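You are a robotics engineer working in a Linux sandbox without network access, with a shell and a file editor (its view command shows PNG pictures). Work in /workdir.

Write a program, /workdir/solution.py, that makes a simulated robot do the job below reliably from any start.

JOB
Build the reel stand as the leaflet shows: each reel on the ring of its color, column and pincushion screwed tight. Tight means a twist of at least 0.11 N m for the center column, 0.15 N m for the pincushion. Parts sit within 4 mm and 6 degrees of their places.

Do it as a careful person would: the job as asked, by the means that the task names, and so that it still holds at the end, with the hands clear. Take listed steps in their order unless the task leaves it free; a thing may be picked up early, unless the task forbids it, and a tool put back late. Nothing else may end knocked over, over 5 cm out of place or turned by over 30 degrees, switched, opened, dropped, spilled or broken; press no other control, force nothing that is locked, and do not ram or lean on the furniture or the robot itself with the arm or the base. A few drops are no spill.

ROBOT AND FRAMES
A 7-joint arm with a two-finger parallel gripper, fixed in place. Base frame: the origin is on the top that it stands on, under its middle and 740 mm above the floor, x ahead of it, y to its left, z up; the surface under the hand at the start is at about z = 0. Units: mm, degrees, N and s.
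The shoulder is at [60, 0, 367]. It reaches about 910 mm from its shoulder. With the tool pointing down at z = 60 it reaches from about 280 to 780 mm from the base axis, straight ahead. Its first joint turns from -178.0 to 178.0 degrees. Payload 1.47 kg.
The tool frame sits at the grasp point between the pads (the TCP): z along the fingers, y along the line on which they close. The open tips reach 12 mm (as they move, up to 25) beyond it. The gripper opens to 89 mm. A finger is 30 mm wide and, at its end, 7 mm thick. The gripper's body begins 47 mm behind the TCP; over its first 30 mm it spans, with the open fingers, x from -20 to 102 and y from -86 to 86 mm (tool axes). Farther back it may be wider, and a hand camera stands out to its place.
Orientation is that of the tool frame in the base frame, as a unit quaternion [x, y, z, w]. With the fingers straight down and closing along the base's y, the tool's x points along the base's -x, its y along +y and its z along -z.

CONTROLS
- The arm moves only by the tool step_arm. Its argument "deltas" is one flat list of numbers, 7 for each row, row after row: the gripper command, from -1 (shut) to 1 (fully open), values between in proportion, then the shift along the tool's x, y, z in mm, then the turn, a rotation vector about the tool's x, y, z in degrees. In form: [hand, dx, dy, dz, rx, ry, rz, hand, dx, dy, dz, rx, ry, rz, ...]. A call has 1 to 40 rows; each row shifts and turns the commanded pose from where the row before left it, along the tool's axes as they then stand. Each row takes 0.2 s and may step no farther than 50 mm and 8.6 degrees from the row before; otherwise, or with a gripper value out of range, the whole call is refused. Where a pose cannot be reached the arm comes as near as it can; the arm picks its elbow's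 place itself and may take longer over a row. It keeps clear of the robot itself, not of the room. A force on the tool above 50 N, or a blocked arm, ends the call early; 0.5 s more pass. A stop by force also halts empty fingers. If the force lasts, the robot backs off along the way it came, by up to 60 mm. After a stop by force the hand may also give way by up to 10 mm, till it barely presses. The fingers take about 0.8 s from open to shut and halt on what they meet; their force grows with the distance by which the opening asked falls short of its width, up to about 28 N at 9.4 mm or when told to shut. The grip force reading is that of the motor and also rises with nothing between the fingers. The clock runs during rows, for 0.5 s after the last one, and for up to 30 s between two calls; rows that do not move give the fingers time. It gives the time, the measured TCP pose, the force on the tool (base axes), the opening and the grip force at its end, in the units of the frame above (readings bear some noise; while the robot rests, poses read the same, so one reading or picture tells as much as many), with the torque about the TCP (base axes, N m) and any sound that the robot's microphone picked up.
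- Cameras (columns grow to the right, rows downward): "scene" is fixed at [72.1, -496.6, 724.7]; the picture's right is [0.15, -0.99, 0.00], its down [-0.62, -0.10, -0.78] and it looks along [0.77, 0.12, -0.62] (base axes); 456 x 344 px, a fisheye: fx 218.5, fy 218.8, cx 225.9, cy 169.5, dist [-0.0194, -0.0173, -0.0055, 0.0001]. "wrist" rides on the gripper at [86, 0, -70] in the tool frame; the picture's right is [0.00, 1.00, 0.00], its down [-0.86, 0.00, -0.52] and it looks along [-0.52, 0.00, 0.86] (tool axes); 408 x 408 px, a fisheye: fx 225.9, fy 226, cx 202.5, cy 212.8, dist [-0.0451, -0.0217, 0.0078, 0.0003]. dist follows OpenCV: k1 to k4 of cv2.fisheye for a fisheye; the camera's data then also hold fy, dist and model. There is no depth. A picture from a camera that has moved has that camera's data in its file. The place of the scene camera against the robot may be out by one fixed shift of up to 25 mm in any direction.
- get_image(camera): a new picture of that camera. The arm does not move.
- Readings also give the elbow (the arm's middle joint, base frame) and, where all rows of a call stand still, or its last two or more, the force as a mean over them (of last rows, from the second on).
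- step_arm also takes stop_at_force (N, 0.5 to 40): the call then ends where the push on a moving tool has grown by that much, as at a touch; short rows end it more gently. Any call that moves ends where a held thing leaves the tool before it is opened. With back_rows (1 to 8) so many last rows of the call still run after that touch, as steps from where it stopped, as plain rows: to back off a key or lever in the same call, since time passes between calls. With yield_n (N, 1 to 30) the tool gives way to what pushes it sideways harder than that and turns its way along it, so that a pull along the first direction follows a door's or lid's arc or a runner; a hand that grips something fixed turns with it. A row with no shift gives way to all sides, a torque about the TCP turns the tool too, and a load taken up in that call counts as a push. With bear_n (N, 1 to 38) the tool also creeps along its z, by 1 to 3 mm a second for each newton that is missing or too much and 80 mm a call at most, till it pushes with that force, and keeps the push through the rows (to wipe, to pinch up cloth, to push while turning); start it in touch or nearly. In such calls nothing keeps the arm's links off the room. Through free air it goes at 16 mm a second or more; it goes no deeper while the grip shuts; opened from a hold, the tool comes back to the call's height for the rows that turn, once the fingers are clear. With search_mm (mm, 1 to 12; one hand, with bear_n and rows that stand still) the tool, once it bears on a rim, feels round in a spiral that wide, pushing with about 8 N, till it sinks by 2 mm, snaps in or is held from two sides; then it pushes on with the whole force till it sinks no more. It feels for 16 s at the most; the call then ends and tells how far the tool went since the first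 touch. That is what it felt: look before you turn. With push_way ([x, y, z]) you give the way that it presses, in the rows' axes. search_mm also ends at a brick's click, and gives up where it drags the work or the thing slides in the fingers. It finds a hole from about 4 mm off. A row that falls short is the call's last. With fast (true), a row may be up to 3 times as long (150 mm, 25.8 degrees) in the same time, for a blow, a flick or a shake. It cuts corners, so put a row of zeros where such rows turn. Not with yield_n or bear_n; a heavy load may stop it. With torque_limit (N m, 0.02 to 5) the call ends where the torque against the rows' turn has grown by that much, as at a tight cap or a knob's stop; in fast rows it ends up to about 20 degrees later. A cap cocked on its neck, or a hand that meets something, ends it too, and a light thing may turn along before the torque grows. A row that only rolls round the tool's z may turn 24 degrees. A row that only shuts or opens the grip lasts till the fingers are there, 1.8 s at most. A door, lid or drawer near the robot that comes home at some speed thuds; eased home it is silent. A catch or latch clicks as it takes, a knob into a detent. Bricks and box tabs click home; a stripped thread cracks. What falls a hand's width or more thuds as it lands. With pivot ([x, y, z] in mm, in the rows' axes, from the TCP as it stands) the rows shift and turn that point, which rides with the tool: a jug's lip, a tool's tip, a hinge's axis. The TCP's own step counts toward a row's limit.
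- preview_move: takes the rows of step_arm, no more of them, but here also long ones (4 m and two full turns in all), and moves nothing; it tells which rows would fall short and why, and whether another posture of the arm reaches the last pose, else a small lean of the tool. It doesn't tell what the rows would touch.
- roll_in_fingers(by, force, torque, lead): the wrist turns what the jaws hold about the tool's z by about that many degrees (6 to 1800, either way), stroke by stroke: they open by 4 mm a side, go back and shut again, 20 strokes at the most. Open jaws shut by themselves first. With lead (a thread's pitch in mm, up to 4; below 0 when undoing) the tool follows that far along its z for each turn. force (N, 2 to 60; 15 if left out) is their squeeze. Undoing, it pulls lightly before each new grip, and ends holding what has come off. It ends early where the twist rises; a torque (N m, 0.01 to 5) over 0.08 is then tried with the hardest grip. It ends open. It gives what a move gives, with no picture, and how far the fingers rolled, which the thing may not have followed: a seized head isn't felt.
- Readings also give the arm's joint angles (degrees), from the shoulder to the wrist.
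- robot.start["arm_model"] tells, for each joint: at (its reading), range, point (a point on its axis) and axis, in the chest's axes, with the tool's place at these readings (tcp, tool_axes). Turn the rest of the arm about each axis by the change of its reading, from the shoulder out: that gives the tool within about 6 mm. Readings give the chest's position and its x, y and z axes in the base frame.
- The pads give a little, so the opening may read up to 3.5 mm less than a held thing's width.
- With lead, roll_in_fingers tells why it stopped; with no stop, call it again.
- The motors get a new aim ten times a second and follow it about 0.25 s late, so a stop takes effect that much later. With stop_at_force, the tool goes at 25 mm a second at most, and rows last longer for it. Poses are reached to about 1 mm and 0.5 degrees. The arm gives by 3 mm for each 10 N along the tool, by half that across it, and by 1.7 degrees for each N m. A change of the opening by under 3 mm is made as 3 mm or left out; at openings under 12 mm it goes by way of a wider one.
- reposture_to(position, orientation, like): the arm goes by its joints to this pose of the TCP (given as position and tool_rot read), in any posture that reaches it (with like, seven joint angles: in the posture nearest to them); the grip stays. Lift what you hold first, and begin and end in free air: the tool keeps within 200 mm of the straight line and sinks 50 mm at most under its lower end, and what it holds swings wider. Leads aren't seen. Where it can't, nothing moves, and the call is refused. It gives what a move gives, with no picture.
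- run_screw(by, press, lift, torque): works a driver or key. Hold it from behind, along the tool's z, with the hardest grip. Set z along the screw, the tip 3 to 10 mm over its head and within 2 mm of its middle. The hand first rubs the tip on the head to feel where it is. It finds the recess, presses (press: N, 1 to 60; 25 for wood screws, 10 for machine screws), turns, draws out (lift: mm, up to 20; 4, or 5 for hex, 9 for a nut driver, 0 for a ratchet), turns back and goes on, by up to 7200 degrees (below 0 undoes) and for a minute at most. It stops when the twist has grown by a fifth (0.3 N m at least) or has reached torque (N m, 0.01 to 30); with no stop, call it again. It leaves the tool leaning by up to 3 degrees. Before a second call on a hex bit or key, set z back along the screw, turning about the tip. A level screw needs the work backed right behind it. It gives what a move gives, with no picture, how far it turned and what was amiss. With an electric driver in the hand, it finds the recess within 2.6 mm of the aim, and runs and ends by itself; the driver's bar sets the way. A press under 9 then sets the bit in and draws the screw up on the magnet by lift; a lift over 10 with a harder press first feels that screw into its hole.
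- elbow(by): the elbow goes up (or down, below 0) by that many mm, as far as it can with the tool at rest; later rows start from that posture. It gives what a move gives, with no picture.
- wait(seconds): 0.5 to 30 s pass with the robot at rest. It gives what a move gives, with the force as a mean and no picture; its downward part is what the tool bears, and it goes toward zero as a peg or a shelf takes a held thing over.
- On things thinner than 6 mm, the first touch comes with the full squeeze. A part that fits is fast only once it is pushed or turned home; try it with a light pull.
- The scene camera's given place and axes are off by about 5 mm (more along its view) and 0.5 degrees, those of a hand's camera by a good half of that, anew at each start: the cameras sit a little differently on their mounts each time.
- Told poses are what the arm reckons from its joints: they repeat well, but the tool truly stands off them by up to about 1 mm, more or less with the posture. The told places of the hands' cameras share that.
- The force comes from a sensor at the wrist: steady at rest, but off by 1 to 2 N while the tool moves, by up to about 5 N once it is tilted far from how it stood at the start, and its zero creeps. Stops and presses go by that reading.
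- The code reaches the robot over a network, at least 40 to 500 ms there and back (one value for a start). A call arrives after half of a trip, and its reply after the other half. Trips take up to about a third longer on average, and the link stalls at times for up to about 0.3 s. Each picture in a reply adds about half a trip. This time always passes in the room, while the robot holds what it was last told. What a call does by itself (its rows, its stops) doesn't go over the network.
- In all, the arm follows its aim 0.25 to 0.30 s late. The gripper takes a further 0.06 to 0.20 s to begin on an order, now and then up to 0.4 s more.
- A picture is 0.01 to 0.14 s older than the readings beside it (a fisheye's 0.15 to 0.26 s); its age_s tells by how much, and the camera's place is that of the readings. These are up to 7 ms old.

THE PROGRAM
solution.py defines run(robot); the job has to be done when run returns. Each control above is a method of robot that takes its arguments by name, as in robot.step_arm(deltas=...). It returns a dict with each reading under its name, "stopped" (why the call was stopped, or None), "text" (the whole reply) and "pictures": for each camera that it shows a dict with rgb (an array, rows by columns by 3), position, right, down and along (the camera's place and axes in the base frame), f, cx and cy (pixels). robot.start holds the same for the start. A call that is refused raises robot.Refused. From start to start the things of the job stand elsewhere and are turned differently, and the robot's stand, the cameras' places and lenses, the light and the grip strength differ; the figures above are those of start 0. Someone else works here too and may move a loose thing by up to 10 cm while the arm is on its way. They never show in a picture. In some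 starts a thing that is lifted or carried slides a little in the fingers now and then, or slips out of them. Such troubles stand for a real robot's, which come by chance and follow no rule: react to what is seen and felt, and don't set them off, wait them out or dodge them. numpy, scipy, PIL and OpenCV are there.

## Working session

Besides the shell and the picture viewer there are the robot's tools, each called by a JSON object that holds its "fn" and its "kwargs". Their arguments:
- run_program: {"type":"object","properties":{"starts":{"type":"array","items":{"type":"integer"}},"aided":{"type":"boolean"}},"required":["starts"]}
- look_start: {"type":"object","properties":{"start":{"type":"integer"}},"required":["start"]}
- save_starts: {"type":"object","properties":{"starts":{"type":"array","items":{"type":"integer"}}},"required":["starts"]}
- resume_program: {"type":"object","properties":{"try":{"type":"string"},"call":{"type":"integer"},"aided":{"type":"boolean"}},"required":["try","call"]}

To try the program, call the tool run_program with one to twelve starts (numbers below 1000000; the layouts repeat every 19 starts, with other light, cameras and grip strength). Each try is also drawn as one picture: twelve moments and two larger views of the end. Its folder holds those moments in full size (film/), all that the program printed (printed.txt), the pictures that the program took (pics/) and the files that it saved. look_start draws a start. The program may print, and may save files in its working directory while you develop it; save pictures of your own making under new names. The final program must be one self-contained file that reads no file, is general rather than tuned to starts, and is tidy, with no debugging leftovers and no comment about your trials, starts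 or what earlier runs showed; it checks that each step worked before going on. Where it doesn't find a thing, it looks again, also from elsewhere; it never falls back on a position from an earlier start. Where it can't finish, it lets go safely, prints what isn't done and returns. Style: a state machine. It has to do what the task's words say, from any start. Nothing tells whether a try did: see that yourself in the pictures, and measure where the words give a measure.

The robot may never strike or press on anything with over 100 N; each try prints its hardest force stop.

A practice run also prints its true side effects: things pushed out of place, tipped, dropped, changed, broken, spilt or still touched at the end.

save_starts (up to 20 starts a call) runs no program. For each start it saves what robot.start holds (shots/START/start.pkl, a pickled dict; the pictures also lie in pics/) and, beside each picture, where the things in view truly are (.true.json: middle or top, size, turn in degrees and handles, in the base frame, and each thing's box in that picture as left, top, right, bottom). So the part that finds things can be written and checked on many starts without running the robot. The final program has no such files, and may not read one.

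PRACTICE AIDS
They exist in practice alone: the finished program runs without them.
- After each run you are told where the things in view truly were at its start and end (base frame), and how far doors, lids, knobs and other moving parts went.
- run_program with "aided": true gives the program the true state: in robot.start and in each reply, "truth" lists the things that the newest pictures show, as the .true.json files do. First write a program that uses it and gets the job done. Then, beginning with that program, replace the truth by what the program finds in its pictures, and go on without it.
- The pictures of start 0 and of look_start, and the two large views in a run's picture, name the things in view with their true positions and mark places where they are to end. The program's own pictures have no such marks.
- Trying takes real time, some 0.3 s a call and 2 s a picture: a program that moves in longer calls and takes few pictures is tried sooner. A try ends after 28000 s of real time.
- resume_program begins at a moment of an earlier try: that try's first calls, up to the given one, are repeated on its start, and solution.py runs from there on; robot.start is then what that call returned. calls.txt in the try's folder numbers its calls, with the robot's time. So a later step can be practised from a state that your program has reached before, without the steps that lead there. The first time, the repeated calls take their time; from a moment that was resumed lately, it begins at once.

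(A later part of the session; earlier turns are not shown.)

```bash
cd /workdir && cat src/g_room.py
```

```text
# ---------------------------------------------------------------- keeping clear

class Box:
    def __init__(self, middle, half, frame=np.eye(3)):
        self.middle, self.half, self.frame = np.array(middle, float), np.array(half, float), frame
        self.reach = length(self.half)

    def gap(self, points):
        over = abs((points - self.middle) @ self.frame) - self.half
        return length(np.maximum(over, 0)) + np.minimum(over.max(-1), 0)

    def hides(self, points, eye):
        start, rays = (eye - self.middle) @ self.frame, (points - eye) @ self.frame + 1e-9
        low, high = (-self.half - start) / rays, (self.half - start) / rays
        return np.maximum(np.minimum(low, high).max(-1), 0) < np.minimum(np.maximum(low, high).min(-1), 1)


PLINTH = Box([-1, 41, 84], [140, 173, 17])  # the slab that the arm stands on
MAST = Box([-100, 165, 500], [40, 40, 410]) # the pole on that slab


def lookout(yaw):
    """A posture that looks out over the table, with the arm drawn in as far as the mast lets it."""
    return np.array([yaw, -29, 0, 148, 0, 41, 0]) + ramp(abs(yaw + 46), 28, 45) * np.array([0, -16, 0, 12, 0, 2, 0])


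class Leaflet(Box):
    """The leaning sheet, given by the middle of its front edge and the heading in which it leans."""

    def __init__(self, front, yaw):
        leaning = turn(yaw * UP) @ turn([0, 28.4, 0])
        super().__init__(front + leaning @ [8, 0, 152], [8, 211, 152], leaning)
        self.front, self.yaw = front, yaw

    def moved(self, shift, spin):
        return Leaflet(self.middle + shift + turn(spin) @ (self.front - self.middle), self.yaw + spin[2])

    def fitted(self, views):
        leaflet = self
        for _ in range(2):
            leaflet = fit(leaflet, views, [8, 8, 0.01, 0.003, 0.003, 2], reaches=(9, 6, 3, 2))
        return leaflet

    def outline(self, view, others=()):
        corners = self.middle + (self.half * [[-1, -1, -1], [-1, 1, -1], [-1, 1, 1], [-1, -1, 1], [-1, -1, -1]]) @ self.frame.T
        points = np.linspace(corners[:-1], corners[1:], 32)[1:-1].reshape(-1, 3)
        keep = view.shows(points)
        return points[keep], np.tile(unit(np.diff(corners, axis=0)), (30, 1))[keep]


def find_leaflet(views, centre):
    """The leaning sheet of the leaflet's size that best fits the paper in the views."""
    plan = floor_plan(centre, 760, 8)
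    paper = np.dstack([1.5 * agreement(views, PAPER, plan + h * UP) - agreement(views, TABLE, plan + h * UP)
                       for h in range(0, 241, 40)])
    middle, found = len(plan) // 2, []
    for yaw in np.arange(0, 360, 1.5):
        turned = cv2.warpAffine(paper, cv2.getRotationMatrix2D((middle, middle), -yaw, 1), paper.shape[:2])
        strip, end = cv2.blur(turned, (51, 1)), cv2.blur(turned, (5, 1))
        sheet = np.mean([np.roll(strip[..., k], -max(3 * k, 2), 0) for k in (0, *range(7))], 0)
        front = np.mean([np.roll(strip[..., 0], k, 0) for k in (1, 3)], 0)
        sides = np.mean([np.roll(end[..., k], (-3 * k, side), (0, 1)) for k in range(4) for side in (-29, 29)], 0)
        score = sheet - 2 * np.maximum(0.3 - sheet, 0) - 0.2 * front - 0.24 * sides
        i, j = np.unravel_index(score.argmax(), score.shape)
        found.append((score[i, j], plan[middle, middle] + turn(yaw * UP) @ [8 * (i - middle), 8 * (j - middle), 0], yaw))
    return Leaflet(*max(found, key=lambda f: f[0])[1:]).fitted(views)


class Ground:
    """Where the table is bare, as the views around a centre show it."""

    def __init__(self, views, centre):
        plan = floor_plan(centre, 600, 10)
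        self.corner = plan[0, 0]
        self.bare = (blur(agreement(views, TABLE, plan), 0.7) > 0.55).astype(np.float32)
        self.spots = plan[::2, ::2][cv2.erode(self.bare, np.ones((9, 9)), borderValue=0)[::2, ::2] > 0]

    def height(self, points):
        """The height that the ground may have under these points."""
        return 12 * (1 - sample(self.bare, (points - self.corner)[..., 1::-1] / 10))


def clearance(points, things, pads=0.0):
    """For each set of padded points, its least distance from the things, up to 30."""
    gaps = np.full(points.shape[:-1], 200.0)
    for thing in things:
        near = ((points - thing.middle) ** 2).sum(-1) < (thing.reach + 60) ** 2
        gaps[near] = np.minimum(gaps[near], thing.gap(points[near]))
    return np.minimum((gaps - pads).min(-1), 30)


def hand_points(opening, held=None):
    """Points on the hand and on what it holds, in the tool frame, and a padding for each."""
    parts = [block_points(block, 6 if k in (0, 1, 4, 5) else 15) for k, block in enumerate(hand_blocks(opening))]
    pads = [np.full(len(part), 0.0 if k in (0, 1, 4, 5) else 5.0) for k, part in enumerate(parts)]
    if held:
        parts.append(held.place + held.shape.rims[:, 0] @ held.frame.T)
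        pads.append(np.zeros(len(parts[-1])))
    return np.vstack(parts), np.hstack(pads)


def posed(points, places, frames):
    return places[:, None] + points @ frames.swapaxes(1, 2)


def tip_heights(places, frames, opening):
    """The height of the lowest corner of the finger tips, for each pose of the hand."""
    tips = np.vstack([block_points(block, 30) for block in hand_blocks(opening)[[0, 4]]])
    return posed(tips, places, frames)[..., 2].min(1)


FIT, STAND_UP, SHIFT = range(3)             # what a part is picked up for
OVERTURNED = 110                            # a part tilted more than this is laid on its side first


class Room:
    """What is known to stand on the table, and which poses of the arm suit it."""

    def __init__(self, chain, scene_camera):
        self.chain, self.camera = chain, Box(scene_camera, [30, 30, 30])
        self.stand = self.leaflet = self.rack = self.ground = None
        self.loose, self.walls = [], []
        self.failed = []                    # poses of the hand that did not work out

    @property
    def screens(self):
        """The fixed things that are cut out of the pictures."""
        return [PLINTH] + [self.leaflet] * bool(self.leaflet)

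    def fence(self):
        """Shuts the work place off: behind the leaflet, under the shelf over it, and far to both sides of the foot."""
        frame, foot = turn(self.leaflet.yaw * UP), self.stand.foot.place
        self.walls = [self.camera, Box(self.leaflet.front + frame @ [400, 0, 400], [200, 900, 400], frame),
                      Box(foot + frame @ [280, 0, 700], [200, 900, 100], frame),
                      *(Box(foot + frame @ [0, side * 810, 400], [900, 200, 400], frame) for side in (-1, 1))]

    def bodies(self, skip=None):
        return [body for body in (self.stand.parts if self.stand else []) + self.loose if body is not skip]

    def things(self, skip=None):
        return [MAST] + self.screens + self.walls + [self.rack] * bool(self.rack) + self.bodies(skip)

    def arm_clearance(self, joints):
        """The distance of the forearm and the wrist from the table and the things on it, and of the whole arm from the mast."""
        points = self.chain.forward(joints)[0]
        flange = points[:, 7] + 190 * unit(points[:, 6] - points[:, 7])
        links = np.concatenate([np.linspace(points[:, 3], points[:, 5], 7, axis=1),
                                np.linspace(points[:, 5], flange, 3, axis=1)], 1)
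        whole = np.concatenate([np.linspace(points[:, 1], points[:, 2], 6, axis=1), links], 1)
        things = [thing for thing in self.things() if thing not in (PLINTH, MAST)]
        return np.min([clearance(links, things, 58.0), links[..., 2].min(1) - 70,
                       length((whole - MAST.middle)[..., :2]).min(1) - 72], 0)

    def hand_clearance(self, places, frames, opening, skip=None):
        """The distance of the hand from the things, and of all but its finger tips from the ground."""
        hand, pads = hand_points(opening)
        points = posed(hand, places, frames)
        above = (points[..., 2] - self.ground.height(points))[:, pads > 0].min(1)
        return np.minimum(clearance(points, self.things(skip), pads), above - 3)

    def postures(self, places, frames, now):
        """Joint angles for these poses and how awkward each is; without end where it is out of reach."""
        joints, reached = self.chain.inverse(places, frames)
        cost = abs(joints - now).max(1) / 200 + (joints[:, 6] / 140) ** 8 + (joints[:, 4] / 70) ** 2
        for shift in (0, -60 * frames[:, :, 2], np.maximum(190 - places[:, 2:], 0) * UP):
            raised, reaches = self.chain.inverse(places + shift, frames, joints)
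            reached &= reaches & (raised[:, 3] > 28)
            cost += (ramp(raised[:, 3], 166, 178) + ramp(raised[:, 3], 60, 30)) / 2 + abs(raised[:, 2]) / 60
            cost += ramp(raised[:, 3], FOLDED - 3.5, FOLDED - 0.5)
        for place, frame in self.failed:
            cost += np.interp(length(places - place), [10, 25, 70, 80], [8, 4, 4, 0]) * ramp(length(turn_between(frame, frames)), 30, 10)
        return joints, np.where(reached & (self.arm_clearance(joints) > 8), cost, np.inf)

    def vantage(self, target, distance, floor, earlier, now, held=None, opening=OPEN):
        """A pose from which the camera sees the target, from another side than the earlier eyes did."""
        yaws, leans, more = combos(np.arange(0, 360, 20), (-35, -20, -8, 5, 20, 35), (0, 70)).T
        frames, (hand, pads) = tool_frame(yaws, leans), hand_points(opening, held)
        ways = frames @ SIGHT
        places = target - (distance + more)[:, None] * ways - frames @ CAMERA
        back = np.maximum(0, floor + 8 - posed(hand, places, frames)[..., 2].min(1)) / -ways[:, 2]
        places = places - back[:, None] * ways
        eyes = places + frames @ CAMERA
        joints, cost = self.postures(places, frames, now)
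        cost += abs(leans) / 30 + (more + back) / 60 + sum(5 * ramp(angle(ways, target - eye), 45, 0) for eye in earlier)
        probes = target + np.array([[0, 0, 0], [12, 0, 0], [-12, 0, 0], [0, 12, 0], [0, -12, 0]])[:, None] + 0 * eyes
        for thing in self.things():
            if thing.gap(target) > 8:
                cost += sum(thing.hides(probe, eyes) for probe in probes) * (1.5 if thing in self.screens else 0.5)
        for k in np.argsort(cost)[:np.isfinite(cost).sum()]:
            if clearance(places[k] + hand @ frames[k].T, self.things(), pads) > 20:
                return places[k], frames[k], joints[k]
        raise Trouble("no place to look from")

    def route(self, start, goal, hand, pads, floor):
        """Postures for the arm to swing through from start to goal. The way is raised till it is clear; if that
        does not help, the arm is drawn in before it swings round."""
        direct = np.linspace(start, goal, int((abs(goal - start) / [45, 45, 45, 45, 90, 50, 150]).max()) + 2)
        drawn_in = np.tile([0.0, -27, 0, 160, 0, 47, 0], (len(direct), 1))
        drawn_in[:, [0, 6]] = np.clip(direct[:, [0, 6]] + direct[:, [2, 4]], -160, 160)
        low, high = np.sort(self.chain.forward(direct)[0][[0, -1], 7, 2])
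        for way, ceiling in ((direct, max(high, HIGH) + 60), (np.vstack([start, drawn_in, goal]), 520)):
            for height in np.arange(low, ceiling, 20):
                postures = np.vstack([start, self.chain.raised(way, height), goal])
                if self.is_clear(postures, hand, pads, floor):
                    return postures[1:][abs(np.diff(postures, axis=0)).max(1) > 0.3]
        raise Trouble("no clear way for the arm")

    def is_clear(self, postures, hand, pads, floor):
        """Whether the arm and its hand keep off all things while they swing through these postures.
        But for the first and the last leg, the hand also stays above the floor."""
        path = np.linspace(postures[:-1], postures[1:], 12, axis=1).reshape(-1, 7)
        links, _, frames = self.chain.forward(path)
        swept = posed(hand, links[:, 7], frames)
        if swept[12:-12, :, 2].min() < floor:
            return False
        for gaps in (self.arm_clearance(path), clearance(swept, self.walls, pads) + 20):
            if gaps.min() < min(gaps[0] - 4, gaps[-1] - 4, 5):
                return False
        gaps = clearance(swept, [thing for thing in self.things() if thing not in self.walls], pads)
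        first, last = np.minimum([gaps[0] - 3, gaps[-1] - 3], 14)
        return gaps[:12].min() > first and gaps[-12:].min() > last and gaps[12:-12].min() > max(min(first, last), 8)

    def grasps(self, body, step, views, now):
        """Ways to take a body, the best first: cost, lean, pose, joints, opening and the way to lift it."""
        flips = [body.axis] + [-body.axis] * (body.shape is ROD or body.shape in REELS.values())
        ways = []
        for axis in flips:
            frame = turn(bearing(axis) * UP) @ turn([0, angle(axis, UP), 0])
            widest = 150 if body.tilt > OVERTURNED and len(flips) == 1 else 90
            yaws, leans, heights = combos(np.arange(0, 360, 10), sorted(range(-widest, widest + 1, 15), key=abs), step.grips).T
            frames = frame @ tool_frame(yaws, leans)
            places = body.middle + np.outer(heights - body.shape.height / 2, axis)
            ways += [(p, f, lean, axis, step.grips.index(h)) for p, f, lean, h in zip(places, frames, leans, heights)
                     if f[2, 2] < -0.3 and abs(f[2, 1]) < (0.75 if abs(axis[2]) > 0.5 else 0.55)]
        places, frames, leans, axes, ranks = (np.array(column) for column in zip(*ways))
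        ground = body.lowest + (7 if body.shape is PLATE else 0.7 if body.shape is ROD else 2)
        rises = UP - frames[:, :, 1] * frames[:, 2:, 1]
        places += np.maximum(0, ground - tip_heights(places, frames, step.width + 6))[:, None] * rises / rises[:, 2:]
        line = body.place + np.outer(np.arange(0, 61.0 if body.shape is COLUMN else body.shape.height), body.axis)
        local = (line - places[:, None]) @ frames
        cover = ((abs(local[..., 0]) < 15) & (abs(local[..., 2] - tip_reach(step.width) + 18) < 18)).sum(1)
        joints, cost = self.postures(places, frames, now)
        cost += abs(leans) / 25 + angle(frames[:, :, 2], -UP) / 45 + 0.2 * ranks + 2 * ramp(cover, 22, 4) + 3 * abs(frames[:, 2, 1])
        cost += 0.06 * length((places - body.middle)[:, :2]) * (abs(body.axis[2]) < 0.5)
        prints = posed(hand_points(step.width + 15)[0], places, frames)
        low = prints[..., 2] < 8
        doubt = np.zeros(low.shape)
        doubt[low] = ramp(agreement(views, TABLE, prints[low] * [1, 1, 0] + 4 * UP), 0.5, 0.2)
        cost += (8 if body.shape is ROD else 1) * doubt.max(1)
        cost[cover < 4] = np.inf
        keep, found = np.flatnonzero(np.isfinite(cost)), []
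        for opening in (min(step.width + 15, OPEN), step.width + 8):
            hand, pads = hand_points(opening)
            gaps = self.hand_clearance(places[keep], frames[keep], opening, body)
            good = (gaps > 0) & (clearance(posed(hand, places[keep], frames[keep]), [body], pads / 2) > 1)
            for k, gap in zip(keep[good], gaps[good]):
                held = Body(body.shape, body.middle - body.shape.height / 2 * axes[k],
                            body.frame if body.shape.fold else tipped(axes[k]))
                found.append(Grasp(cost[k] + 2.5 * ramp(gap, 12, 1) + (opening < step.width + 9), leans[k], places[k], frames[k],
                                   joints[k], opening, held.within(places[k], frames[k])))
        return sorted(found, key=lambda grasp: grasp.cost)

    def way_out(self, grasp, body):
        """The shift that frees a grasped body from under an overhang, so that it can be lifted; or None."""
        hand, pads = hand_points(grasp.opening, grasp.held)
        points, rises = grasp.place + hand @ grasp.frame.T, np.outer(np.arange(10, 100, 15), UP)[:, None]
        if clearance(points + rises, [PLINTH], pads).min() > 4:
            return np.zeros(3)
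        slides, ways = combos((12, 20, 30, 45), bearing(-grasp.frame[:, 2]) + np.array([-30, 0, 30])).T
        shifts = slides[:, None] * (heading(ways) + 0.3 * UP)
        gaps = [clearance(points + shift + rises, self.things(body), pads).min() for shift in shifts]
        return shifts[np.argmax(gaps)] if max(gaps) > 2 else None

    def placings(self, held, width, goals, now, skip=None):
        """The best of the goals (bodies) for a held part: its cost, the goal, and the hand's pose and joints there."""
        frames = np.array([goal.frame @ held.frame.T for goal in goals])
        places = np.array([goal.place for goal in goals]) - frames @ held.place
        falls = np.maximum(0, -tip_heights(places, frames, width))
        places += np.outer(falls, UP)
        joints, cost = self.postures(places, frames, now)
        gaps = self.hand_clearance(places, frames, width + 9, skip)
        cost = np.where(gaps > 0, cost + 2.5 * ramp(gaps, 12, 0) + falls / 2, np.inf)
        cost += [(goal.tilt > 60) * angle(goal.axis, (SHOULDER - goal.place) * [1, 1, 0]) / 40 for goal in goals]
        sights = np.linspace(places + frames @ CAMERA, places + frames @ held.place, 30, axis=1)[:, 10:27]
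        screens = [body for body in self.bodies(skip) if body.gap(goals[0].middle) > 6 and body.shape is not FOOT]
        cost += sum(1.2 * ramp(clearance(sights + rise * UP, screens), 12, 0) for rise in (0, 30))
        k = cost.argmin()
        return cost[k], goals[k].moved(falls[k] * UP), places[k], frames[k], joints[k]

    def home(self, step):
        """The part of a step at its final place on the stand."""
        return Body(step.shape, step.spot + step.home * UP).carried(self.stand.foot.place, self.stand.foot.frame)

    def seats(self, step):
        """The part of a step where it is let go on the stand, turned in all the ways that fit."""
        return [self.home(step).moved((step.rest - step.home) * UP, spin * UP) for spin in range(0, 360, 120 if step.shape.fold else 10)]

    def berths(self, body, near, skip=None):
        """A body, tilted as it is, on the best free spots of the table between the arm's base and the wall."""
        spots, found, inward = self.ground.spots, [], heading(self.leaflet.yaw)
        room = np.min([thing.gap(spots + 25 * UP) for thing in self.things(skip)], 0)
        cost = length(spots - near) / 400 + 3 * ramp(room, 110, 30) + 1.5 * ramp((spots - self.leaflet.front) @ inward, -60, 20)
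        cost += abs(length(spots - SHOULDER * [1, 1, 0]) - (560 if body.tilt > 60 else 440)) / 80
        cost += 20 * ramp((spots - SHOULDER) @ inward, -20, -40)
        for _ in range(4):
            spot = spots[cost.argmin()]
            cost += 3 * (length(spots - spot) < 70)
            found += [body.moved((spot - body.middle) * [1, 1, 0] - body.lowest * UP, spin * UP)
                      for spin in np.arange(0, 360, 20) + bearing(SHOULDER - spot) - bearing(body.axis)]
        return found

    def goals(self, purpose, step, held, place, frame, skip=None):
        """Where a held part may go: on the stand, upright on the table, or elsewhere on the table as it lies."""
        if purpose == FIT:
            return self.seats(step)
        part = Body(held.shape, place) if purpose == STAND_UP else held.carried(place, frame)
        if part.tilt > OVERTURNED:
            part = min((held.carried(place, tool_frame(0, lean)) for lean in range(-70, 71, 2)), key=lambda body: abs(body.tilt - 86))
        return self.berths(part, place, skip)

    def plan(self, body, step, views, now):
        """The best grasp of a body, what it is taken for, and the shift that frees it; or None."""
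        upright = Body(step.shape, step.grips[0] * UP, turn([180, 0, 0]))
        again = 1.5 + 3 * step.pickups + min(self.placings(upright, step.width, self.seats(step), now, body)[0], 5)
        purposes = [(FIT, 0, step.lean), (STAND_UP, again, 50 if body.shape is not ROD else -1), (SHIFT, again + 2 + 4 * step.pickups, 180)]
        options = [(grasp.cost + extra, purpose, grasp) for grasp in self.grasps(body, step, views, now)
                   for purpose, extra, lean in purposes if abs(grasp.lean) <= lean]
        best, tried = (np.inf,), set()
        for cost, purpose, grasp in sorted(options, key=lambda option: option[0]):
            kind = (purpose, grasp.lean, round(grasp.held.place[2] / 3))
            if cost < best[0] and kind not in tried and (shift := self.way_out(grasp, body)) is not None:
                tried.add(kind)
                goals = self.goals(purpose, step, grasp.held, grasp.place, grasp.frame, body)
                best = min(best, (cost + self.placings(grasp.held, step.width, goals, now, body)[0], grasp, purpose, shift),
                           key=lambda plan: plan[0])
        return best[1:] if best[0] < np.inf else None

    def presses(self, body, now):
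        """Poses of the shut hand with its tips on top of a body, their joints, and how awkward each is."""
        lying, crests = body.tilt > 60, []
        for along in (0, -0.3, 0.3) if lying else (0,):
            plumb = body.middle + along * body.shape.height * body.axis + np.outer(np.arange(0, body.reach, 0.5), UP)
            crests.append(plumb[body.gap(plumb) < 0.5][-1])
        which, yaws, leans, sides = combos(range(len(crests)), np.arange(0, 360, 20), (0, -20, 20, -40, 40, -60, 60), (0, -4, 4)).T
        frames, touch = tool_frame(yaws, leans), np.c_[-15 * np.sign(leans), sides, tip_reach(0) + 0 * sides]
        places = np.array(crests)[which.astype(int)] - (frames @ touch[..., None])[..., 0]
        joints, cost = self.postures(places, frames, now)
        gaps = self.hand_clearance(places, frames, 0, body)
        cost += abs(leans) / 15 + abs(sides) / 4 + (which > 0) + 2 * ramp(gaps, 8, 0)
        keep = (gaps > 0) & np.isfinite(cost)
        return places[keep], frames[keep], joints[keep], cost[keep]

    def tug(self, body, now):
        """The press and the shift that best drag a body into the open. One that lies rolls by half of a sideways shift."""
        places, frames, joints, cost = self.presses(body, now)
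        spans, ways = combos((26, 40, 60), np.arange(0, 360, 20) + bearing(body.axis)).T
        shifts = spans[:, None] * heading(ways)
        rolls = (shifts - np.outer(shifts @ body.axis, body.axis)) * (body.tilt > 60)
        rims = body.place + body.shape.rims[::7, 0] @ body.frame.T + (shifts - rolls / 2)[:, None]
        room = np.min([thing.gap(rims) for thing in self.things(body)], 0).clip(max=30)
        room += 50 * ramp(length((rims - SHOULDER)[..., :2]), 100, 240) - self.ground.height(rims) * 4 / body.shape.radius
        cost = cost[:, None] + abs(frames[:, :, 1] @ rolls.T) / 10 + spans / 30 - (room.mean(1) + room.min(1)) / 3
        cost += 100 * (length(rolls) > 27)
        for k, j in zip(*np.unravel_index(cost.argsort(axis=None)[:300], cost.shape)):
            way = places[k] + np.outer((0.3, 0.6, 1), shifts[j])
            if self.hand_clearance(way, frames[[k] * 3], 0, body).min() > 0:
                return places[k], frames[k], joints[k], shifts[j]
        raise Trouble("the hand cannot get at it")


class Grasp:
    """A pose of the hand at a part. Lean is the angle between the two, held the part in the tool frame."""

    def __init__(self, cost, lean, place, frame, joints, opening, held):
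        self.cost, self.lean, self.place, self.frame = cost, lean, place, frame
        self.joints, self.opening, self.held = joints, opening, held
```

```bash
cd /workdir && sed -n 1,300p src/h_job.py
```

```text
# ---------------------------------------------------------------- the job

NUDGES = [(0, 0), (0, 0), (1, 0), (-1, 0), (0, 1), (0, -1), (2, 0), (-2, 0), (1.2, 1.2), (-1.2, -1.2), (1.2, -1.2), (-1.2, 1.2)]
LONG = 50                                   # a part that goes on farther than this runs down a rod
PATIENCE = 10                               # failures in one step before the job is given up


class Job:
    """The state machine. Each state is a method that returns the next one."""

    def __init__(self, robot):
        self.robot, self.arm = robot, Arm(robot)
        self.room, self.steps = Room(self.arm.chain, robot.start["pictures"]["scene"]["position"]), leaflet_steps()
        self.mount, self.floor = np.zeros(6), HIGH
        self.views = []                     # the views that the next state builds on
        self.part = self.held = None        # the part in work: on the table, and in the tool frame
        self.purpose, self.misses = FIT, 0  # what it is picked up for, and how often the fingers did not get it
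        self.haunts, self.blanks = [], []   # where the part is still to be sought, and where it was not

    def run(self):
        state = self.find_foot
        while state:
            try:
                state = state()
            except Exception as trouble:    # a refused call or a fit that breaks down is a failure like any other
                state = None if state == self.park else self.note(trouble)
        print(f"Not done: {', '.join(step.name for step in self.steps)}." if self.steps else "The reel stand is built.")

    @property
    def step(self):
        return self.steps[0]

    def note(self, trouble):
        """Counts a failure and picks the state that deals with it."""
        if not self.steps:
            print(f"The last look at the stand failed: {trouble}.")
            return self.park
        print(f"{self.step.name}: {trouble}")
        self.step.failures += 1
        if self.step.failures < PATIENCE:
            return self.recover
        return self.give_up if self.step.failures < PATIENCE + 4 else self.park

    # -- moving and looking

    def go(self, place, frame, like):
        """Rises, swings over and sinks to a pose, feeling for what may be in the way."""
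        arm = self.arm
        self.room.failed.append((place, frame))
        hand, pads = hand_points(arm.width, self.held)
        above = np.clip(self.floor - (place + hand @ frame.T)[:, 2].min(), 0, 50) * UP
        joints = arm.chain.inverse((place + above)[None], frame[None], like[None])[0][0]
        arm.swing(self.room.route(arm.joints, joints, hand, pads, self.floor))
        if not arm.near(place, frame) and arm.feel(place, 7, 5, frame):
            raise Trouble("something is in the hand's way")
        self.room.failed.pop()

    def snap(self):
        self.arm.rest()
        return View(self.robot.get_image(camera="wrist")["pictures"]["wrist"], self.arm.width, self.mount)

    def inspect(self, target, count, distance=170, screened=True):
        """Views of a place from several sides."""
        arm, views = self.arm, []
        if not self.held and arm.hand < 1:
            arm.rise(CRUISE + 50)
            arm.grip(OPEN)
        for _ in range(count):
            self.go(*self.room.vantage(target, distance, self.floor, [v.eye for v in views], arm.joints, self.held, arm.width))
            views.append(self.snap().cut_out(self.room.screens) if screened else self.snap())
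        return views

    def refit_stand(self, views, others=()):
        """Brings the stand's pose up to date; false if it is no longer there."""
        others, stand = [*others, *self.room.loose], self.room.stand
        stand = fit(stand, views, [2, 2, 0.01, 0.003, 0.003, 2], others, (4, 2, 2))
        if match(stand, views, others)[0] < 0.42:
            return False
        self.room.stand = stand
        return True

    def leaning(self, rod, views, others):
        """A rod in its hole in the foot, leaning as the views show it."""
        foot = self.room.stand.foot
        hole = min((foot.place + foot.frame @ at + 10 * UP for at in RINGS.values()), key=lambda h: length(h - rod.place))
        leans = [Body(ROD, hole, turn(lean)) for lean in combos(*[np.arange(-6, 7, 1.5)] * 2, [0]) if length(lean) < 7]
        rod = max(leans, key=lambda body: match(body, views, others)[0] - 0.01 * body.tilt)
        return fit(rod, views, [0.3, 0.3, 0.05, 0.5, 0.5, 0.01], others, (2, 2))

    def refit_rods(self, views):
        parts = self.room.stand.parts
        self.room.stand = Stand([self.leaning(part, views, [other for other in parts if other is not part])
                                 if part.shape is ROD else part for part in parts])

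    def refind_stand(self):
        stand = self.room.stand
        views = self.inspect(stand.middle, 3, 300)
        span = combos(np.arange(-12, 13, 3), np.arange(-12, 13, 3), [0])
        tried = [stand] + [stand.moved(foot.middle - stand.middle, turn_between(stand.foot.frame, foot.frame))
                           for _, foot in find(FOOT, views, stand.middle, 200, wanted=2)]
        tried = [s.moved(span[match(s, views, (), span).argmax()]) for s in tried]
        self.room.stand = max((fit(s, views, SLIDING) for s in tried), key=lambda s: match(s, views)[0])
        if not self.refit_stand(views):
            raise Trouble("the stand is not to be seen")

    def refit_loose(self, views, centre):
        """Brings the poses of the loose parts near a centre up to date, and forgets those that are gone."""
        room = self.room
        for body in [b for b in room.loose if length(b.middle - centre) < 170 and len(best_views(views, b.middle, 2)) > 1]:
            room.loose.remove(body)
            others, near = room.bodies(), best_views(views, body.middle, 3)
            settled = settle(body, near, others)
            if match(settled, near, others)[0] > 0.65 * body.shape.sure:
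                room.loose.append(settled)
            else:
                room.loose += [b for score, b in find(body.shape, views, body.middle, 130, others)[:1] if score > 0.8 * body.shape.sure]

    def refit_held(self, view):
        """Finds how the part sits in the fingers, and returns it where it now is."""
        arm = self.arm
        if arm.width < self.step.width - 4:
            raise Trouble("it slipped out of the fingers")
        part = seat_in_fingers(self.held.carried(arm.place, arm.frame), view, arm.place, arm.frame, self.room.stand.parts)
        self.held = part.within(arm.place, arm.frame)
        return part

    def hold_at(self, goal, shift=0):
        """The hand's pose that puts the held part at a goal."""
        frame = goal.frame @ self.held.frame.T
        return goal.place + shift - frame @ self.held.place, frame

    def let_go(self):
        arm = self.arm
        self.held = None
        arm.grip(max(self.step.width + 9, arm.width))
        arm.follow([(arm.place - 50 * arm.frame[:, 2], arm.aim[1])], 12)

    # -- states: getting to know the table

    def find_foot(self):
        """Looks down from a fan of high poses till the foot and the leaflet are found."""
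        arm, room = self.arm, self.room
        around = bearing(arm.place - SHOULDER)
        yaws = [yaw for yaw in around % 30 + np.arange(-150, 121, 30) if abs(yaw) < 125]
        room.stand, room.leaflet, room.walls, self.floor = None, None, [], HIGH
        arm.rise(HIGH - 40)
        self.views = [self.snap()]
        if abs(arm.joints[0] - around) > 20:
            arm.swing(arm.chain.raised(np.linspace(arm.joints, [around, -10, 0, 130, 0, 58, 0], 5)[1:], HIGH - 20))
        while yaws:
            yaw = min(yaws, key=lambda a: abs(a - around) + 0.2 * abs(a))
            yaws.remove(yaw)
            arm.swing([lookout(a) for a in np.linspace(arm.joints[0], yaw, int(abs(yaw - arm.joints[0]) / 32) + 2)[1:]])
            self.views.append(self.snap())
            if len(self.views) > 2 and not room.stand:
                for score, foot in find(FOOT, self.views, SHOULDER, 760)[:1]:
                    if score > FOOT.sure and len(best_views(self.views, foot.top, 2)) > 1:
                        room.stand, around = Stand([foot]), bearing(foot.place + 170 * foot.frame[:, 0] - SHOULDER)
                        yaws = [a for a in yaws if abs((SHOULDER + 400 * heading(a) - foot.place) @ foot.frame[:, 1]) < 570]
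            if len(self.views) > 3 and room.stand:
                leaflet = find_leaflet(self.views, room.stand.middle * [1, 1, 0])
                enough = 0.6 if any(abs(a - around) < 60 for a in yaws) else 0.4
                if edge_match(leaflet, self.views)[0] > enough and len(best_views(self.views, leaflet.front, 2)) > 1:
                    room.leaflet = leaflet
                    room.fence()
                    break
        if not room.leaflet:
            raise Trouble(f"the {'leaflet' if room.stand else 'foot'} is not to be seen")
        self.floor = CRUISE
        return self.measure_foot

    def measure_foot(self):
        """Close views of the foot give its pose, the camera's seat on its mount and the leaflet's edge."""
        room, foot = self.room, self.room.stand.foot
        near = self.inspect(foot.top, 4, screened=False)
        if match(settle(foot, near), near)[0] < 0.6:
            raise Trouble("the foot is not where it was")
        foot = settle(foot, near)
        wide = [view for view in self.views if match(settle(foot, [view]), [view])[0] > 0.7]
        self.mount, foot, error = calibrate(foot, near + wide, self.mount)
        if error > 0.45:
            raise Trouble("the views of the foot do not agree")
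        room.stand, self.views = Stand([foot]), near + self.views
        for view in self.views:
            view.remount(self.mount)
        self.views += self.inspect(room.leaflet.front, 1, 260, screened=False)
        room.leaflet = room.leaflet.fitted(self.views)
        room.fence()
        return self.survey

    def survey(self):
        """Finds the parts on both sides of the foot, and the bare places on the table."""
        room, foot = self.room, self.room.stand.foot
        views = [view.cut_out(room.screens) for view in self.views]
        for side in (-230, 230):
            views += self.inspect(foot.place + side * foot.frame[:, 1], 3, 300)
        room.loose = []
        for shape in (CUSHION, PLATE, *REELS.values(), ROD, COLUMN, THIMBLE):
            wanted = 3 if shape is ROD else 1
            found = find(shape, views, foot.place, 500, room.bodies(), wanted)
            room.loose += [body for k, (score, body) in enumerate(found)
                           if score > 0.65 * shape.sure and (k < wanted or shape is THIMBLE and score > found[0][0] - 0.1)]
        rods = np.array([body.place for body in room.loose if body.shape is ROD and body.tilt < 10]).reshape(-1, 3)
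        if len(rods) > 1:
            row = max((a - b for a in rods for b in rods), key=length)
            room.rack = Box(rods.mean(0) * [1, 1, 0] + 16 * UP, [min(length(row), 100) / 2 + 28, 14, 16], turn(bearing(row) * UP))
        room.ground = Ground(views, foot.place)
        return self.begin_step

    # -- states: fetching a part

    def begin_step(self):
        if not self.steps:
            return self.review
        foot = self.room.stand.foot
        self.haunts = [foot.place + foot.frame @ [x, y, 0] for x, y in
                       ((0, -230), (0, 230), (0, 0), (-200, -300), (-200, 300), (0, 480), (0, -480), (220, 200), (-250, 0))]
        self.blanks = []
        return self.locate

    def locate(self):
        """Looks closely at the place where the part is thought to be."""
        room, shape = self.room, self.step.shape
        guesses = [body for body in room.loose if body.shape is shape]
        if not guesses:
            return self.seek
        guess = min(guesses, key=lambda body: (far := length(body.middle - room.stand.middle)) + 9 * body.tilt * (far > 100))
        views = self.views = self.inspect(guess.middle, 3)
        room.loose.remove(guess)
        self.refit_loose(views, guess.middle)
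        if length(guess.middle - room.stand.middle) < 190 and not self.refit_stand(views):
            self.refind_stand()
        for score, self.part in find(shape, views, guess.middle, 130, room.bodies())[:1]:
            moved = length(self.part.middle - guess.middle)
            if score > shape.sure * (0.9 - 0.03 * self.step.failures - 0.25 * ramp(moved, 8, 4)):
                room.loose.append(self.part)
                return self.pick if moved < 45 else self.locate
        self.blanks.append(guess.middle)
        if len(self.blanks) == 1:
            self.haunts.insert(0, guess.middle * [1, 1, 0])
        return self.locate

    def seek(self):
        """Searches the next piece of the table for the part."""
        room, shape = self.room, self.step.shape
        if not self.haunts:
            raise Trouble("it is not to be seen")
        centre = self.haunts.pop(0)
        try:
            views = self.inspect(centre, 3, 260)
        except Trouble:
            return self.seek
        room.loose += [body for score, body in find(shape, views, centre, 300, room.bodies(), 2)
                       if score > 0.65 * shape.sure and all(length(body.middle - blank) > 20 for blank in self.blanks)][:1]
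        return self.locate

    def pick(self):
        """Takes the part, after a last look that it is still there."""
        arm, room, step = self.arm, self.room, self.step
        plan = room.plan(self.part, step, self.views, arm.joints) if self.misses < 2 else None
        step.pickups += 1
        if step.pickups > PATIENCE:
            raise Trouble("it does not come to lie well")
        if not plan:
            return self.drag
        grasp, self.purpose, way_out = plan
        arm.grip(grasp.opening)
        ahead = grasp.frame[:, 2]
        self.go(grasp.place - 45 * ahead, grasp.frame, grasp.joints)
        view, others = self.snap(), room.bodies(self.part)
        seen = fit(self.part, [view], [0.5, 0.5, 0.01, 0.003, 0.003, 0.3], others)
        place = grasp.place + seen.middle - self.part.middle
        if match(seen, [view], others)[0] < 0.5 * step.shape.sure / (1 + step.failures) or length(place - grasp.place) > 3.5:
            raise Trouble("it has moved")
        room.failed.append((grasp.place, grasp.frame))
        self.misses += 1
        if arm.feel(place, 4, 4, grasp.frame):
            if length(arm.place - place) > 12:
                raise Trouble("the fingers met something above it")
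            arm.move(arm.place - (1.5 + tip_reach(step.width) - tip_reach(grasp.opening)) * ahead)
        arm.grip(0)
        if abs(arm.width - step.width) > 3:
            arm.grip(grasp.opening)
            raise Trouble("the fingers missed it")
        held = grasp.held.carried(place, grasp.frame).within(arm.place, arm.frame)
        self.held = held.moved(-held.middle * [0, 1, 0], unit(np.cross(held.axis, held.axis * [1, 0, 1])) * angle(held.axis, held.axis * [1, 0, 1]))
        room.loose.remove(self.part)
        room.failed.pop()
        self.misses = 0
        if way_out.any():
            arm.move(arm.place + way_out, step=6)
        arm.rise(arm.place[2] + 35, 10)
        return self.insert if self.purpose == FIT else self.set_down

    def drag(self):
        """Draws a part that the fingers cannot get round toward the open, with their shut tips on its top."""
        arm, self.misses = self.arm, 0
        if self.part.shape is ROD and self.part.tilt < 10:
            raise Trouble("the hand cannot get at it")
        place, frame, joints, shift = self.room.tug(self.part, arm.joints)
```

```bash
cd /workdir && sed -n 301,600p src/h_job.py; cat dev/hook.py
```

```text
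        arm.grip(0)
        self.go(place + 25 * UP, frame, joints)
        if arm.feel(place - 6 * UP, 2.5, 1.5) and arm.place[2] < place[2] + 6:
            arm.follow([(arm.place + shift, frame)], 2.0, bear_n=4, push_way=(-UP @ frame).tolist())
        arm.rise(arm.place[2] + 40, 10)
        return self.locate

    def set_down(self):
        """Puts the part on a free spot, from where it can be taken better."""
        arm, room, step = self.arm, self.room, self.step
        self.refit_held(self.snap())
        for purpose, frame in ((self.purpose, arm.frame), (SHIFT, tool_frame(0, 0))):
            goals = room.goals(purpose, step, self.held, arm.place, frame)
            cost, goal, place, frame, joints = room.placings(self.held, step.width, goals, arm.joints)
            if cost < np.inf:
                break
        else:
            raise Trouble("there is no room to put it down")
        self.go(place + 35 * UP, frame, joints)
        self.refit_held(self.snap())
        place, frame = self.hold_at(goal)
        arm.move(place + 25 * UP, frame)
        if not arm.feel(place - 25 * UP, 2.5, 1.5) or arm.place[2] > place[2] + 12 + 3 * step.failures:
            room.ground.spots = room.ground.spots[length(room.ground.spots - goal.middle * [1, 1, 0]) > 70]
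            raise Trouble("the spot is no bare table")
        part = self.held.carried(arm.place, arm.frame)
        room.loose.append(part.moved(-part.lowest * UP))
        arm.move(arm.place + 0.5 * UP)
        self.let_go()
        return self.locate

    # -- states: putting a part on

    def gauge(self, goal):
        """A rod that has slid along its length looks much the same, so its end is felt for on the foot, beside its hole."""
        arm = self.arm
        place, _ = self.hold_at(goal, 10 * unit((goal.place - self.room.stand.foot.place) * [1, 1, 0]))
        arm.move(place + (arm.place[2] - place[2]) * UP)
        if arm.feel(place, 3, 2):
            rod = self.held.carried(arm.place, arm.frame)
            self.held = rod.moved((DECK - rod.place[2]) * rod.axis).within(arm.place, arm.frame)
        arm.rise(arm.place[2] + 15)

    def line_up(self, seat, height, nudge):
        """Brings the held part over its seat (given on the foot) by sight. Returns the seat and the way from it
        to where the part enters."""
        arm, room = self.arm, self.room
        for _ in range(3):
            view = self.snap()
            part = self.refit_held(view)
            if not self.refit_stand([view], [part]):
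                self.refind_stand()
                raise Trouble("the stand has moved")
            goal, mouth = seat.carried(room.stand.foot.place, room.stand.foot.frame), np.zeros(3)
            for rod in room.stand.parts:
                if rod.shape is ROD and seat.shape in REELS.values() and length((rod.place - goal.place)[:2]) < 10:
                    mouth = (rod.top - goal.place) * [1, 1, 0]
            place, frame = self.hold_at(goal, mouth + nudge + (height - goal.place[2]) * UP)
            done = length((place - arm.place)[:2]) < 1.5 and abs(place[2] - arm.place[2]) < 3
            if arm.feel(place, 4, 4, frame):
                raise Trouble("it touched too early")
            if done:
                break
        return goal, mouth + nudge

    def lower(self, goal, mouth):
        """Lowers the held part from over its mouth toward its goal. Where it sticks halfway, it is shifted
        a little, or turned if it has more holes than one."""
        arm, step = self.arm, self.step
        depth, spins = step.entry - step.rest, (2.5, -2.5, 5, -5, 0, 0, 3.5, -3.5, 7, -7)
        legs = [mouth + (depth - 12) * UP, 0.7 * mouth + 20 * UP] if depth > LONG else []
        end, frame = self.hold_at(goal, (0 if legs else mouth) - 3 * UP)
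        if not any(arm.feel(self.hold_at(goal, leg)[0], 3, 3) for leg in legs):
            arm.feel(end, 3, 2)
        for k, spin in enumerate(spins):
            above = self.held.carried(arm.place, arm.frame).place[2] - step.rest
            if not 4 < above < depth - 14:
                break
            turned = goal.moved(0, spin * UP * bool(step.shape.fold))
            place, twisted = self.hold_at(turned, 2.5 * heading(137 * k) if legs else mouth + 0.2 * min(k, 4) * heading(137 * k))
            arm.move(arm.place + 2 * UP)
            arm.move(place + (above + 2) * UP, twisted)
            if not arm.feel(place + (above - 6) * UP, 3, 2):
                arm.feel(end, 3, 2, frame)

    def insert(self):
        """Lowers the part onto its seat; where it lands on a rim, tries again close by."""
        arm, room, step = self.arm, self.room, self.step
        depth, highest, taken = step.entry - step.rest, -np.inf, self.held.axis
        for attempt, nudge in enumerate(NUDGES):
            if attempt and depth > LONG:
                views = self.inspect(room.stand.foot.place + 85 * UP, 2)
                self.refit_stand(views)
                self.refit_rods(views)
            gauging = step.shape is ROD and (attempt + bool(step.failures)) % 2
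            if not attempt or depth > LONG or gauging:
                cost, goal, place, frame, joints = room.placings(self.held, step.width, room.seats(step), arm.joints)
                if cost == np.inf:
                    raise Trouble("the hand has no room at the stand")
                seat = goal.within(room.stand.foot.place, room.stand.foot.frame)
                self.go(place + (depth + 40) * UP, frame, joints)
                if gauging:
                    self.gauge(goal)
            across = unit(frame[:, 1] * [1, 1, 0])
            goal, mouth = self.line_up(seat, step.entry + 12, step.play * (nudge[0] * np.cross(UP, across) + nudge[1] * across))
            if angle(self.held.axis, taken) > 15 or step.lead and (angle(self.held.axis, -UP) > 4 or abs(self.held.place[0]) > 3):
                raise Trouble("it sits askew in the fingers")
            self.lower(goal, mouth)
            above = self.refit_held(self.snap()).place[2] - step.rest
            if above < min(4, depth / 2) or above < min(7, highest - 0.8 * depth):
                arm.move(arm.place + 0.5 * UP)
                if step.lead:
                    return self.screw
                self.let_go()
                return self.check
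            highest = max(highest, above)
            arm.feel(arm.place + (depth + 12 - above) * UP, 8, 4)
        raise Trouble("it does not go on")

    def centre_on_screw(self, back=0):
        """Opens the fingers and sets the hand on the axis of the stand, rolled back by some degrees."""
        arm = self.arm
        arm.grip(self.step.width + 9)
        frame = tipped(-arm.frame[:, 2]).T @ arm.frame @ turn(-back * UP)
        arm.follow([(self.room.stand.foot.place + arm.place[2] * UP, frame)])

    def screw(self):
        """Runs the part down its thread, a few strokes at a time, till the twist rises."""
        arm, step = self.arm, self.step
        self.held, turns = None, (step.rest - step.home) / step.lead + 2
        for by in [120] + [360] * int(turns + 0.5):
            arm.read(self.robot.roll_in_fingers(by=by, force=20, torque=0.13, lead=step.lead))
            stopped = arm.stopped
            self.centre_on_screw()
            if stopped and by > 120:
                break
        return self.tighten

    def tighten(self):
        """Twists with the hardest grip till the part comes to a firm stop, and reads the twist at the wrist."""
        arm, step = self.arm, self.step
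        for _ in range(3):
            self.centre_on_screw(back=70 * (arm.joints[6] > 100))
            slack, twists = arm.twist, []
            arm.grip(0)
            for _ in range(32):
                arm.follow([(arm.aim[0], arm.aim[1] @ turn(0.8 * UP))])
                twists.append(slack - arm.twist)
                if arm.stopped or twists[-1] > step.firm:
                    break
            step.twist = max(twists)
            if step.twist > min(step.firm, 2.4 * step.tight):
                break
        self.let_go()
        return self.check

    def seated(self, seat, views):
        """The part of this step, fitted to the views near its seat."""
        step, others = self.step, self.room.stand.parts
        if step.shape is ROD:
            return self.leaning(seat, views, others)
        rises = np.outer(np.arange(0, step.rest - step.home + 1), UP)
        spin = max(range(-15, 16) if step.shape.fold else [0], key=lambda s: match(seat.moved(0, s * UP), views)[0])
        part = seat.moved(rises[match(seat, views, others, rises).argmax()], spin * UP)
        for _ in range(2):
            part = fit(part, views, [1, 1, 0.7, 0.5, 0.5, 0.1], others)
        return part

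    def check(self):
        """Looks whether the part of this step sits at its place."""
        room, step = self.room, self.step
        views = self.inspect(room.home(step).middle, 2)
        if not self.refit_stand(views, [room.home(step)]):
            self.refind_stand()
            return self.check
        seat = room.home(step)
        part = self.seated(seat, views)
        off, spin = part.place - seat.place, turn_between(seat.frame, part.frame)[2] * bool(step.shape.fold)
        if match(part, views, room.stand.parts)[0] < max(0.7 * step.shape.sure, 0.33) or length(off[:2]) > 3.8 or part.tilt > 8:
            print(f"{step.name}: not at its place")
            room.loose += [body for score, body in find(step.shape, views, seat.middle, 130, room.bodies())[:1]
                           if score > 0.8 * step.shape.sure]
            step.failures += 1
            return self.begin_step if step.failures < PATIENCE else self.give_up
        if abs(spin) > 2.5 + step.failures // 3 or step.lead and (off[2] > 3 or step.twist < 1.15 * step.tight):
            self.part = part
            return self.take_up
        print(f"{step.name}: in place, {length(off):.1f} mm and {part.tilt:.1f} degrees off"
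              + f", tightened with {step.twist:.2f} N m" * bool(step.lead))
        room.stand = Stand(room.stand.parts + [part if step.shape is ROD else seat])
        if PLATE not in [body.shape for body in room.stand.parts]:
            self.refit_rods(views)
        room.loose = [body for body in room.loose if body.shape is not step.shape or step.shape is ROD]
        room.failed = []
        self.steps.pop(0)
        return self.begin_step

    def take_up(self):
        """Goes back to a part that is on the stand, but not yet tight or not square with the foot."""
        arm, room, step, part = self.arm, self.room, self.step, self.part
        step.failures += 1
        if step.failures >= PATIENCE:
            return self.give_up
        held, seat = Body(step.shape, step.grips[0] * UP, turn([180, 0, 0])), room.home(step)
        seats = [seat.moved((part.place[2] - step.home) * UP, spin * UP) for spin in range(0, 360, 20)]
        cost, _, place, frame, joints = room.placings(held, step.width, seats, arm.joints)
        if cost == np.inf:
            raise Trouble("the hand has no room at the stand")
        arm.grip(step.width + 15)
        self.go(place + 70 * UP, frame, joints)
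        if arm.feel(place, 4, 4):
            raise Trouble("the fingers met something above it")
        if step.lead:
            return self.screw
        arm.grip(0)
        arm.follow([(arm.aim[0], turn(turn_between(part.frame, seat.frame)[2] * UP) @ arm.aim[1])], swing=1.5)
        self.let_go()
        return self.check

    # -- states: trouble and the end

    def recover(self):
        """Gets clear after a failure and goes on from what is found."""
        arm, room, step = self.arm, self.room, self.step
        if not room.ground:
            return self.find_foot
        arm.rest(2)
        if self.held and arm.width > step.width - 4:
            arm.rise(min(arm.place[2] + 30, 200), 10)
            if self.purpose == FIT and (step.failures % 2 or step.shape is ROD):
                return self.insert
            self.purpose = STAND_UP if step.failures % 4 < 3 else SHIFT
            return self.set_down
        self.begin_step()
        if self.held:
            self.haunts.insert(0, arm.place * [1, 1, 0])
            step.pickups = 0
        dropped, self.held = self.held, None
        if arm.place[2] < CRUISE + 60:
            self.let_go()
        if length((arm.place - room.stand.middle)[:2]) < 110 and (dropped or step.lead or step.shape is PLATE):
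            step.failures -= 1
            return self.check
        return self.locate

    def review(self):
        """A last look at the whole stand."""
        stand = self.room.stand
        views = self.inspect(stand.middle + 50 * UP, 4, 200)
        self.refit_stand(views)
        for part in self.room.stand.parts[1:]:
            others = self.room.bodies(part)
            if part.shape not in (ROD, COLUMN) and match(part, views, others)[0] < 0.5 * part.shape.sure:
                print(f"The {part.shape.name} no longer shows at its place.")
        return self.park

    def give_up(self):
        """Puts down what is held: on a free spot or, failing that, on what lies below."""
        arm, step = self.arm, self.step
        if self.held and arm.width > step.width - 4:
            self.purpose = SHIFT if step.failures % 2 else STAND_UP
            if step.failures < PATIENCE + 3:
                self.set_down()
            elif arm.feel(arm.place * [1, 1, 0], 3, 4):
                self.let_go()
        return self.park

    def park(self):
        self.arm.rise(HIGH - 40)
        return None


def run(robot):
    Job(robot).run()


# ================= dev hook =================
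HELD = []; RESUME = None
import copy, pickle, time, traceback, sys, os
np.set_printoptions(precision=1, suppress=True, linewidth=200)
class Spy:
    def __init__(s, robot):
        s.r, s.start, s.Refused, s.rec, s.truth, s.t, s.n = robot, robot.start, robot.Refused, [], robot.start.get('truth'), 0, 0
    def __getattr__(s, name):
        f = getattr(s.r, name)
        def call(**k):
            try: o = f(**k)
            except s.Refused as e:
                s.rec.append((name, str(e))); LOG('   REFUSED', name, str(e)[:80]); raise
            s.n += 1; s.t = o.get('t', s.t); r = dict(o)
            if o.get('pictures'):
                s.truth = o.get('truth'); r['pictures'] = {c: dict(p, rgb=cv2.imencode('.png', p['rgb'])[1]) for c, p in o['pictures'].items()}
            if o.get('stopped'): LOG('   stop', name, o['stopped'][:70], np.array(o['position']), np.array(o['contact_force']), np.round(o['wrist_torque'], 2).tolist(), o['width'])
            for l in o.get('text', '').split('\n'):
                if 'sound' in l or 'heard' in l or 'rolled' in l: LOG('   ', l[:160])
            s.rec.append((name, r)); return o
        return call
LINES = []
def LOG(*a):
    LINES.append(' '.join(f'{x:.2f}' if isinstance(x, float) else str(x) for x in a))
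    if os.environ.get('ECHO'): sys.__stdout__.write(LINES[-1] + '\n')
TN = {'foot': 'stand foot', 'centre column': 'center column', 'rod': 'brass rod', 'thimble': 'thimble', 'top plate': 'top plate', 'pincushion': 'pincushion'}
def vs_truth(spy, b):
    L = [t for t in spy.truth or [] if t['name'] == TN.get(b.shape.name, 'cotton reel')]
    if not L: return ''
    c = b.middle + 7.5 * UP * (b.shape is FOOT); t = min(L, key=lambda t: length(c - t['centre']))
    return f"T{c - t['centre']} tilt {b.tilt:.0f}/{t['tilt']}"
def in_tool(spy, arm, b):
    L = [t for t in spy.truth or [] if t['name'] == TN.get(b.shape.name, 'cotton reel')]
    if not L: return ''
    t = min(L, key=lambda t: length(b.middle - t['centre'])); return (t['centre'] - arm.place) @ arm.frame
_print = print
def print(*a):
    LOG('##', *a)
    if 'Not done' in str(a[0]) or 'built' in str(a[0]): _print(*a)
class Dev(Job):
    def run(self):
        state = self.resumed() if RESUME else self.find_foot
        while state:
            LOG(f'[{self.robot.n} {self.robot.t:.0f}s]', state.__name__, self.steps[0].name if self.steps else '')
            try: state = state()
            except Exception as trouble:
                if not isinstance(trouble, (Trouble, self.robot.Refused)): LOG(traceback.format_exc()); _print(traceback.format_exc()[-500:])
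                state = None if state == self.park else self.note(trouble)
        print(f"Not done: {', '.join(step.name for step in self.steps)}." if self.steps else "The reel stand is built.")
    def resumed(self):
        d, r = RESUME, self.room; SH = {s.name: s for s in [FOOT, COLUMN, ROD, THIMBLE, PLATE, CUSHION, *REELS.values()]}; B = lambda t: Body(SH[t[0]], t[1], t[2])
        r.stand = Stand([B(t) for t in d['stand']]); r.loose = [B(t) for t in d['loose']] + [B(t) for t in d.get('extra', [])]
        r.leaflet = Leaflet(*d['leaflet']); r.rack = d['rack'] and Box(*d['rack']); r.ground = Ground.__new__(Ground); r.ground.__dict__.update(d['ground']); r.fence()
        self.mount, self.floor, self.steps = d['mount'], CRUISE, self.steps[-d['left']:]; LOG('  mount', np.round(self.mount, 2).tolist())
        self.arm.hand = float(np.clip(2 * self.arm.width / OPEN - 1, -1, 1))
        if 'prepare' in d: exec(d['prepare'], globals(), dict(self=self))
        if d.get('held'): self.held, self.arm.hand = Body(self.step.shape, *d['held']), -1.0
        if d.get('only'): self.steps = self.steps[:d['only']]
        return getattr(self, d.get('state', 'begin_step'))
    def measure_foot(self):
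        r = Job.measure_foot(self); LOG('  mount', np.round(self.mount, 2).tolist(), len(self.views), vs_truth(self.robot, self.room.stand.foot), [(l.front, round(l.yaw)) for l in self.room.screens[1:]]); return r
    def survey(self):
        r = Job.survey(self); LOG('  loose', [(b.shape.name[:4], b.middle.round().astype(int).tolist(), round(b.tilt)) for b in self.room.loose]); return r
    def pick(self):
        LOG('  part', self.part.middle, vs_truth(self.robot, self.part))
        r = Job.pick(self); LOG('  held', self.held.middle, round(angle(self.held.axis, -UP), 1), 'w', self.arm.width, 'purpose', self.purpose, self.arm.joints.round()); return r
    def refit_held(self, view):
        h = self.held; p = Job.refit_held(self, view); tt = in_tool(self.robot, self.arm, p)
        HELD.append((self.robot.n, self.step.name, h.place, h.frame, self.mount, 1))
        if len(tt) and length(tt - h.middle) > 2.3: LOG('## SLID', (tt - h.middle).round().astype(int), 'left %.0f' % length(tt - self.held.middle))
        elif len(tt) and length(tt - self.held.middle) > 2.3: LOG('## BADFIT', (tt - self.held.middle).round().astype(int))
        LOG('  inhand', self.held.middle - h.middle, turn_between(np.eye(3), self.held.frame @ h.frame.T), 'm', float(match(p, [view])[0]), vs_truth(self.robot, p)); return p
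    def refit_stand(self, views, others=()):
        s = self.room.stand; ok = Job.refit_stand(self, views, others); n = self.room.stand
        LOG('  stand', (n.middle - s.middle)[:2], round(turn_between(s.foot.frame, n.foot.frame)[2], 1), 'm', float(match(n, views, [*others, *self.room.loose])[0]), ok, vs_truth(self.robot, n.foot)); return ok
    def refit_rods(self, views):
        Job.refit_rods(self, views); R = [r for r in self.room.stand.parts if r.shape is ROD]
        if R: LOG('  rods', *[f'{(r.top - r.place)[:2]} {vs_truth(self.robot, r)}' for r in R])
    def gauge(self, goal):
        h = self.held; Job.gauge(self, goal); LOG('## GAUGE', (self.held.place - h.place).round(1))
    def lower(self, goal, mouth):
        Job.lower(self, goal, mouth); LOG('  lower: mouth', mouth[:2], 'above', float(self.held.carried(self.arm.place, self.arm.frame).place[2] - self.step.rest))
    def let_go(self):
        LOG('  letgo', self.held.carried(self.arm.place, self.arm.frame).place if self.held else '', self.arm.joints.round()); Job.let_go(self)
_find = find
def find(shape, *a, **k):
    r = _find(shape, *a, **k); LOG('   find', shape.name, [(round(float(s), 2), b.middle.round().astype(int).tolist(), round(b.tilt)) for s, b in r[:3]]); return r
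_match = match
def match(body, views, *a, **k):
    r = _match(body, views, *a, **k); f = sys._getframe(1).f_code.co_name
    if f in ('pick', 'check', 'review', 'refit_loose') and len(r) == 1: LOG('   match', f, body.shape.name, float(r[0]))
    return r
def run(robot):
    if RESUME: robot.start.update(arm_model=RESUME['model'], pictures={'scene': {'position': RESUME['cam']}})
    spy = Spy(robot); t0 = time.process_time()
    try: Dev(spy).run()
    except Exception:
        LOG(traceback.format_exc()); _print(traceback.format_exc()[-700:])
    LOG('cpu', round(time.process_time() - t0))
    if not os.environ.get('REPLAY'):
        open('log.txt', 'w').write('\n'.join(LINES) + '\n'); pickle.dump((robot.start, spy.rec), open('rec.pkl', 'wb')); pickle.dump(HELD, open('held.pkl', 'wb'))
```

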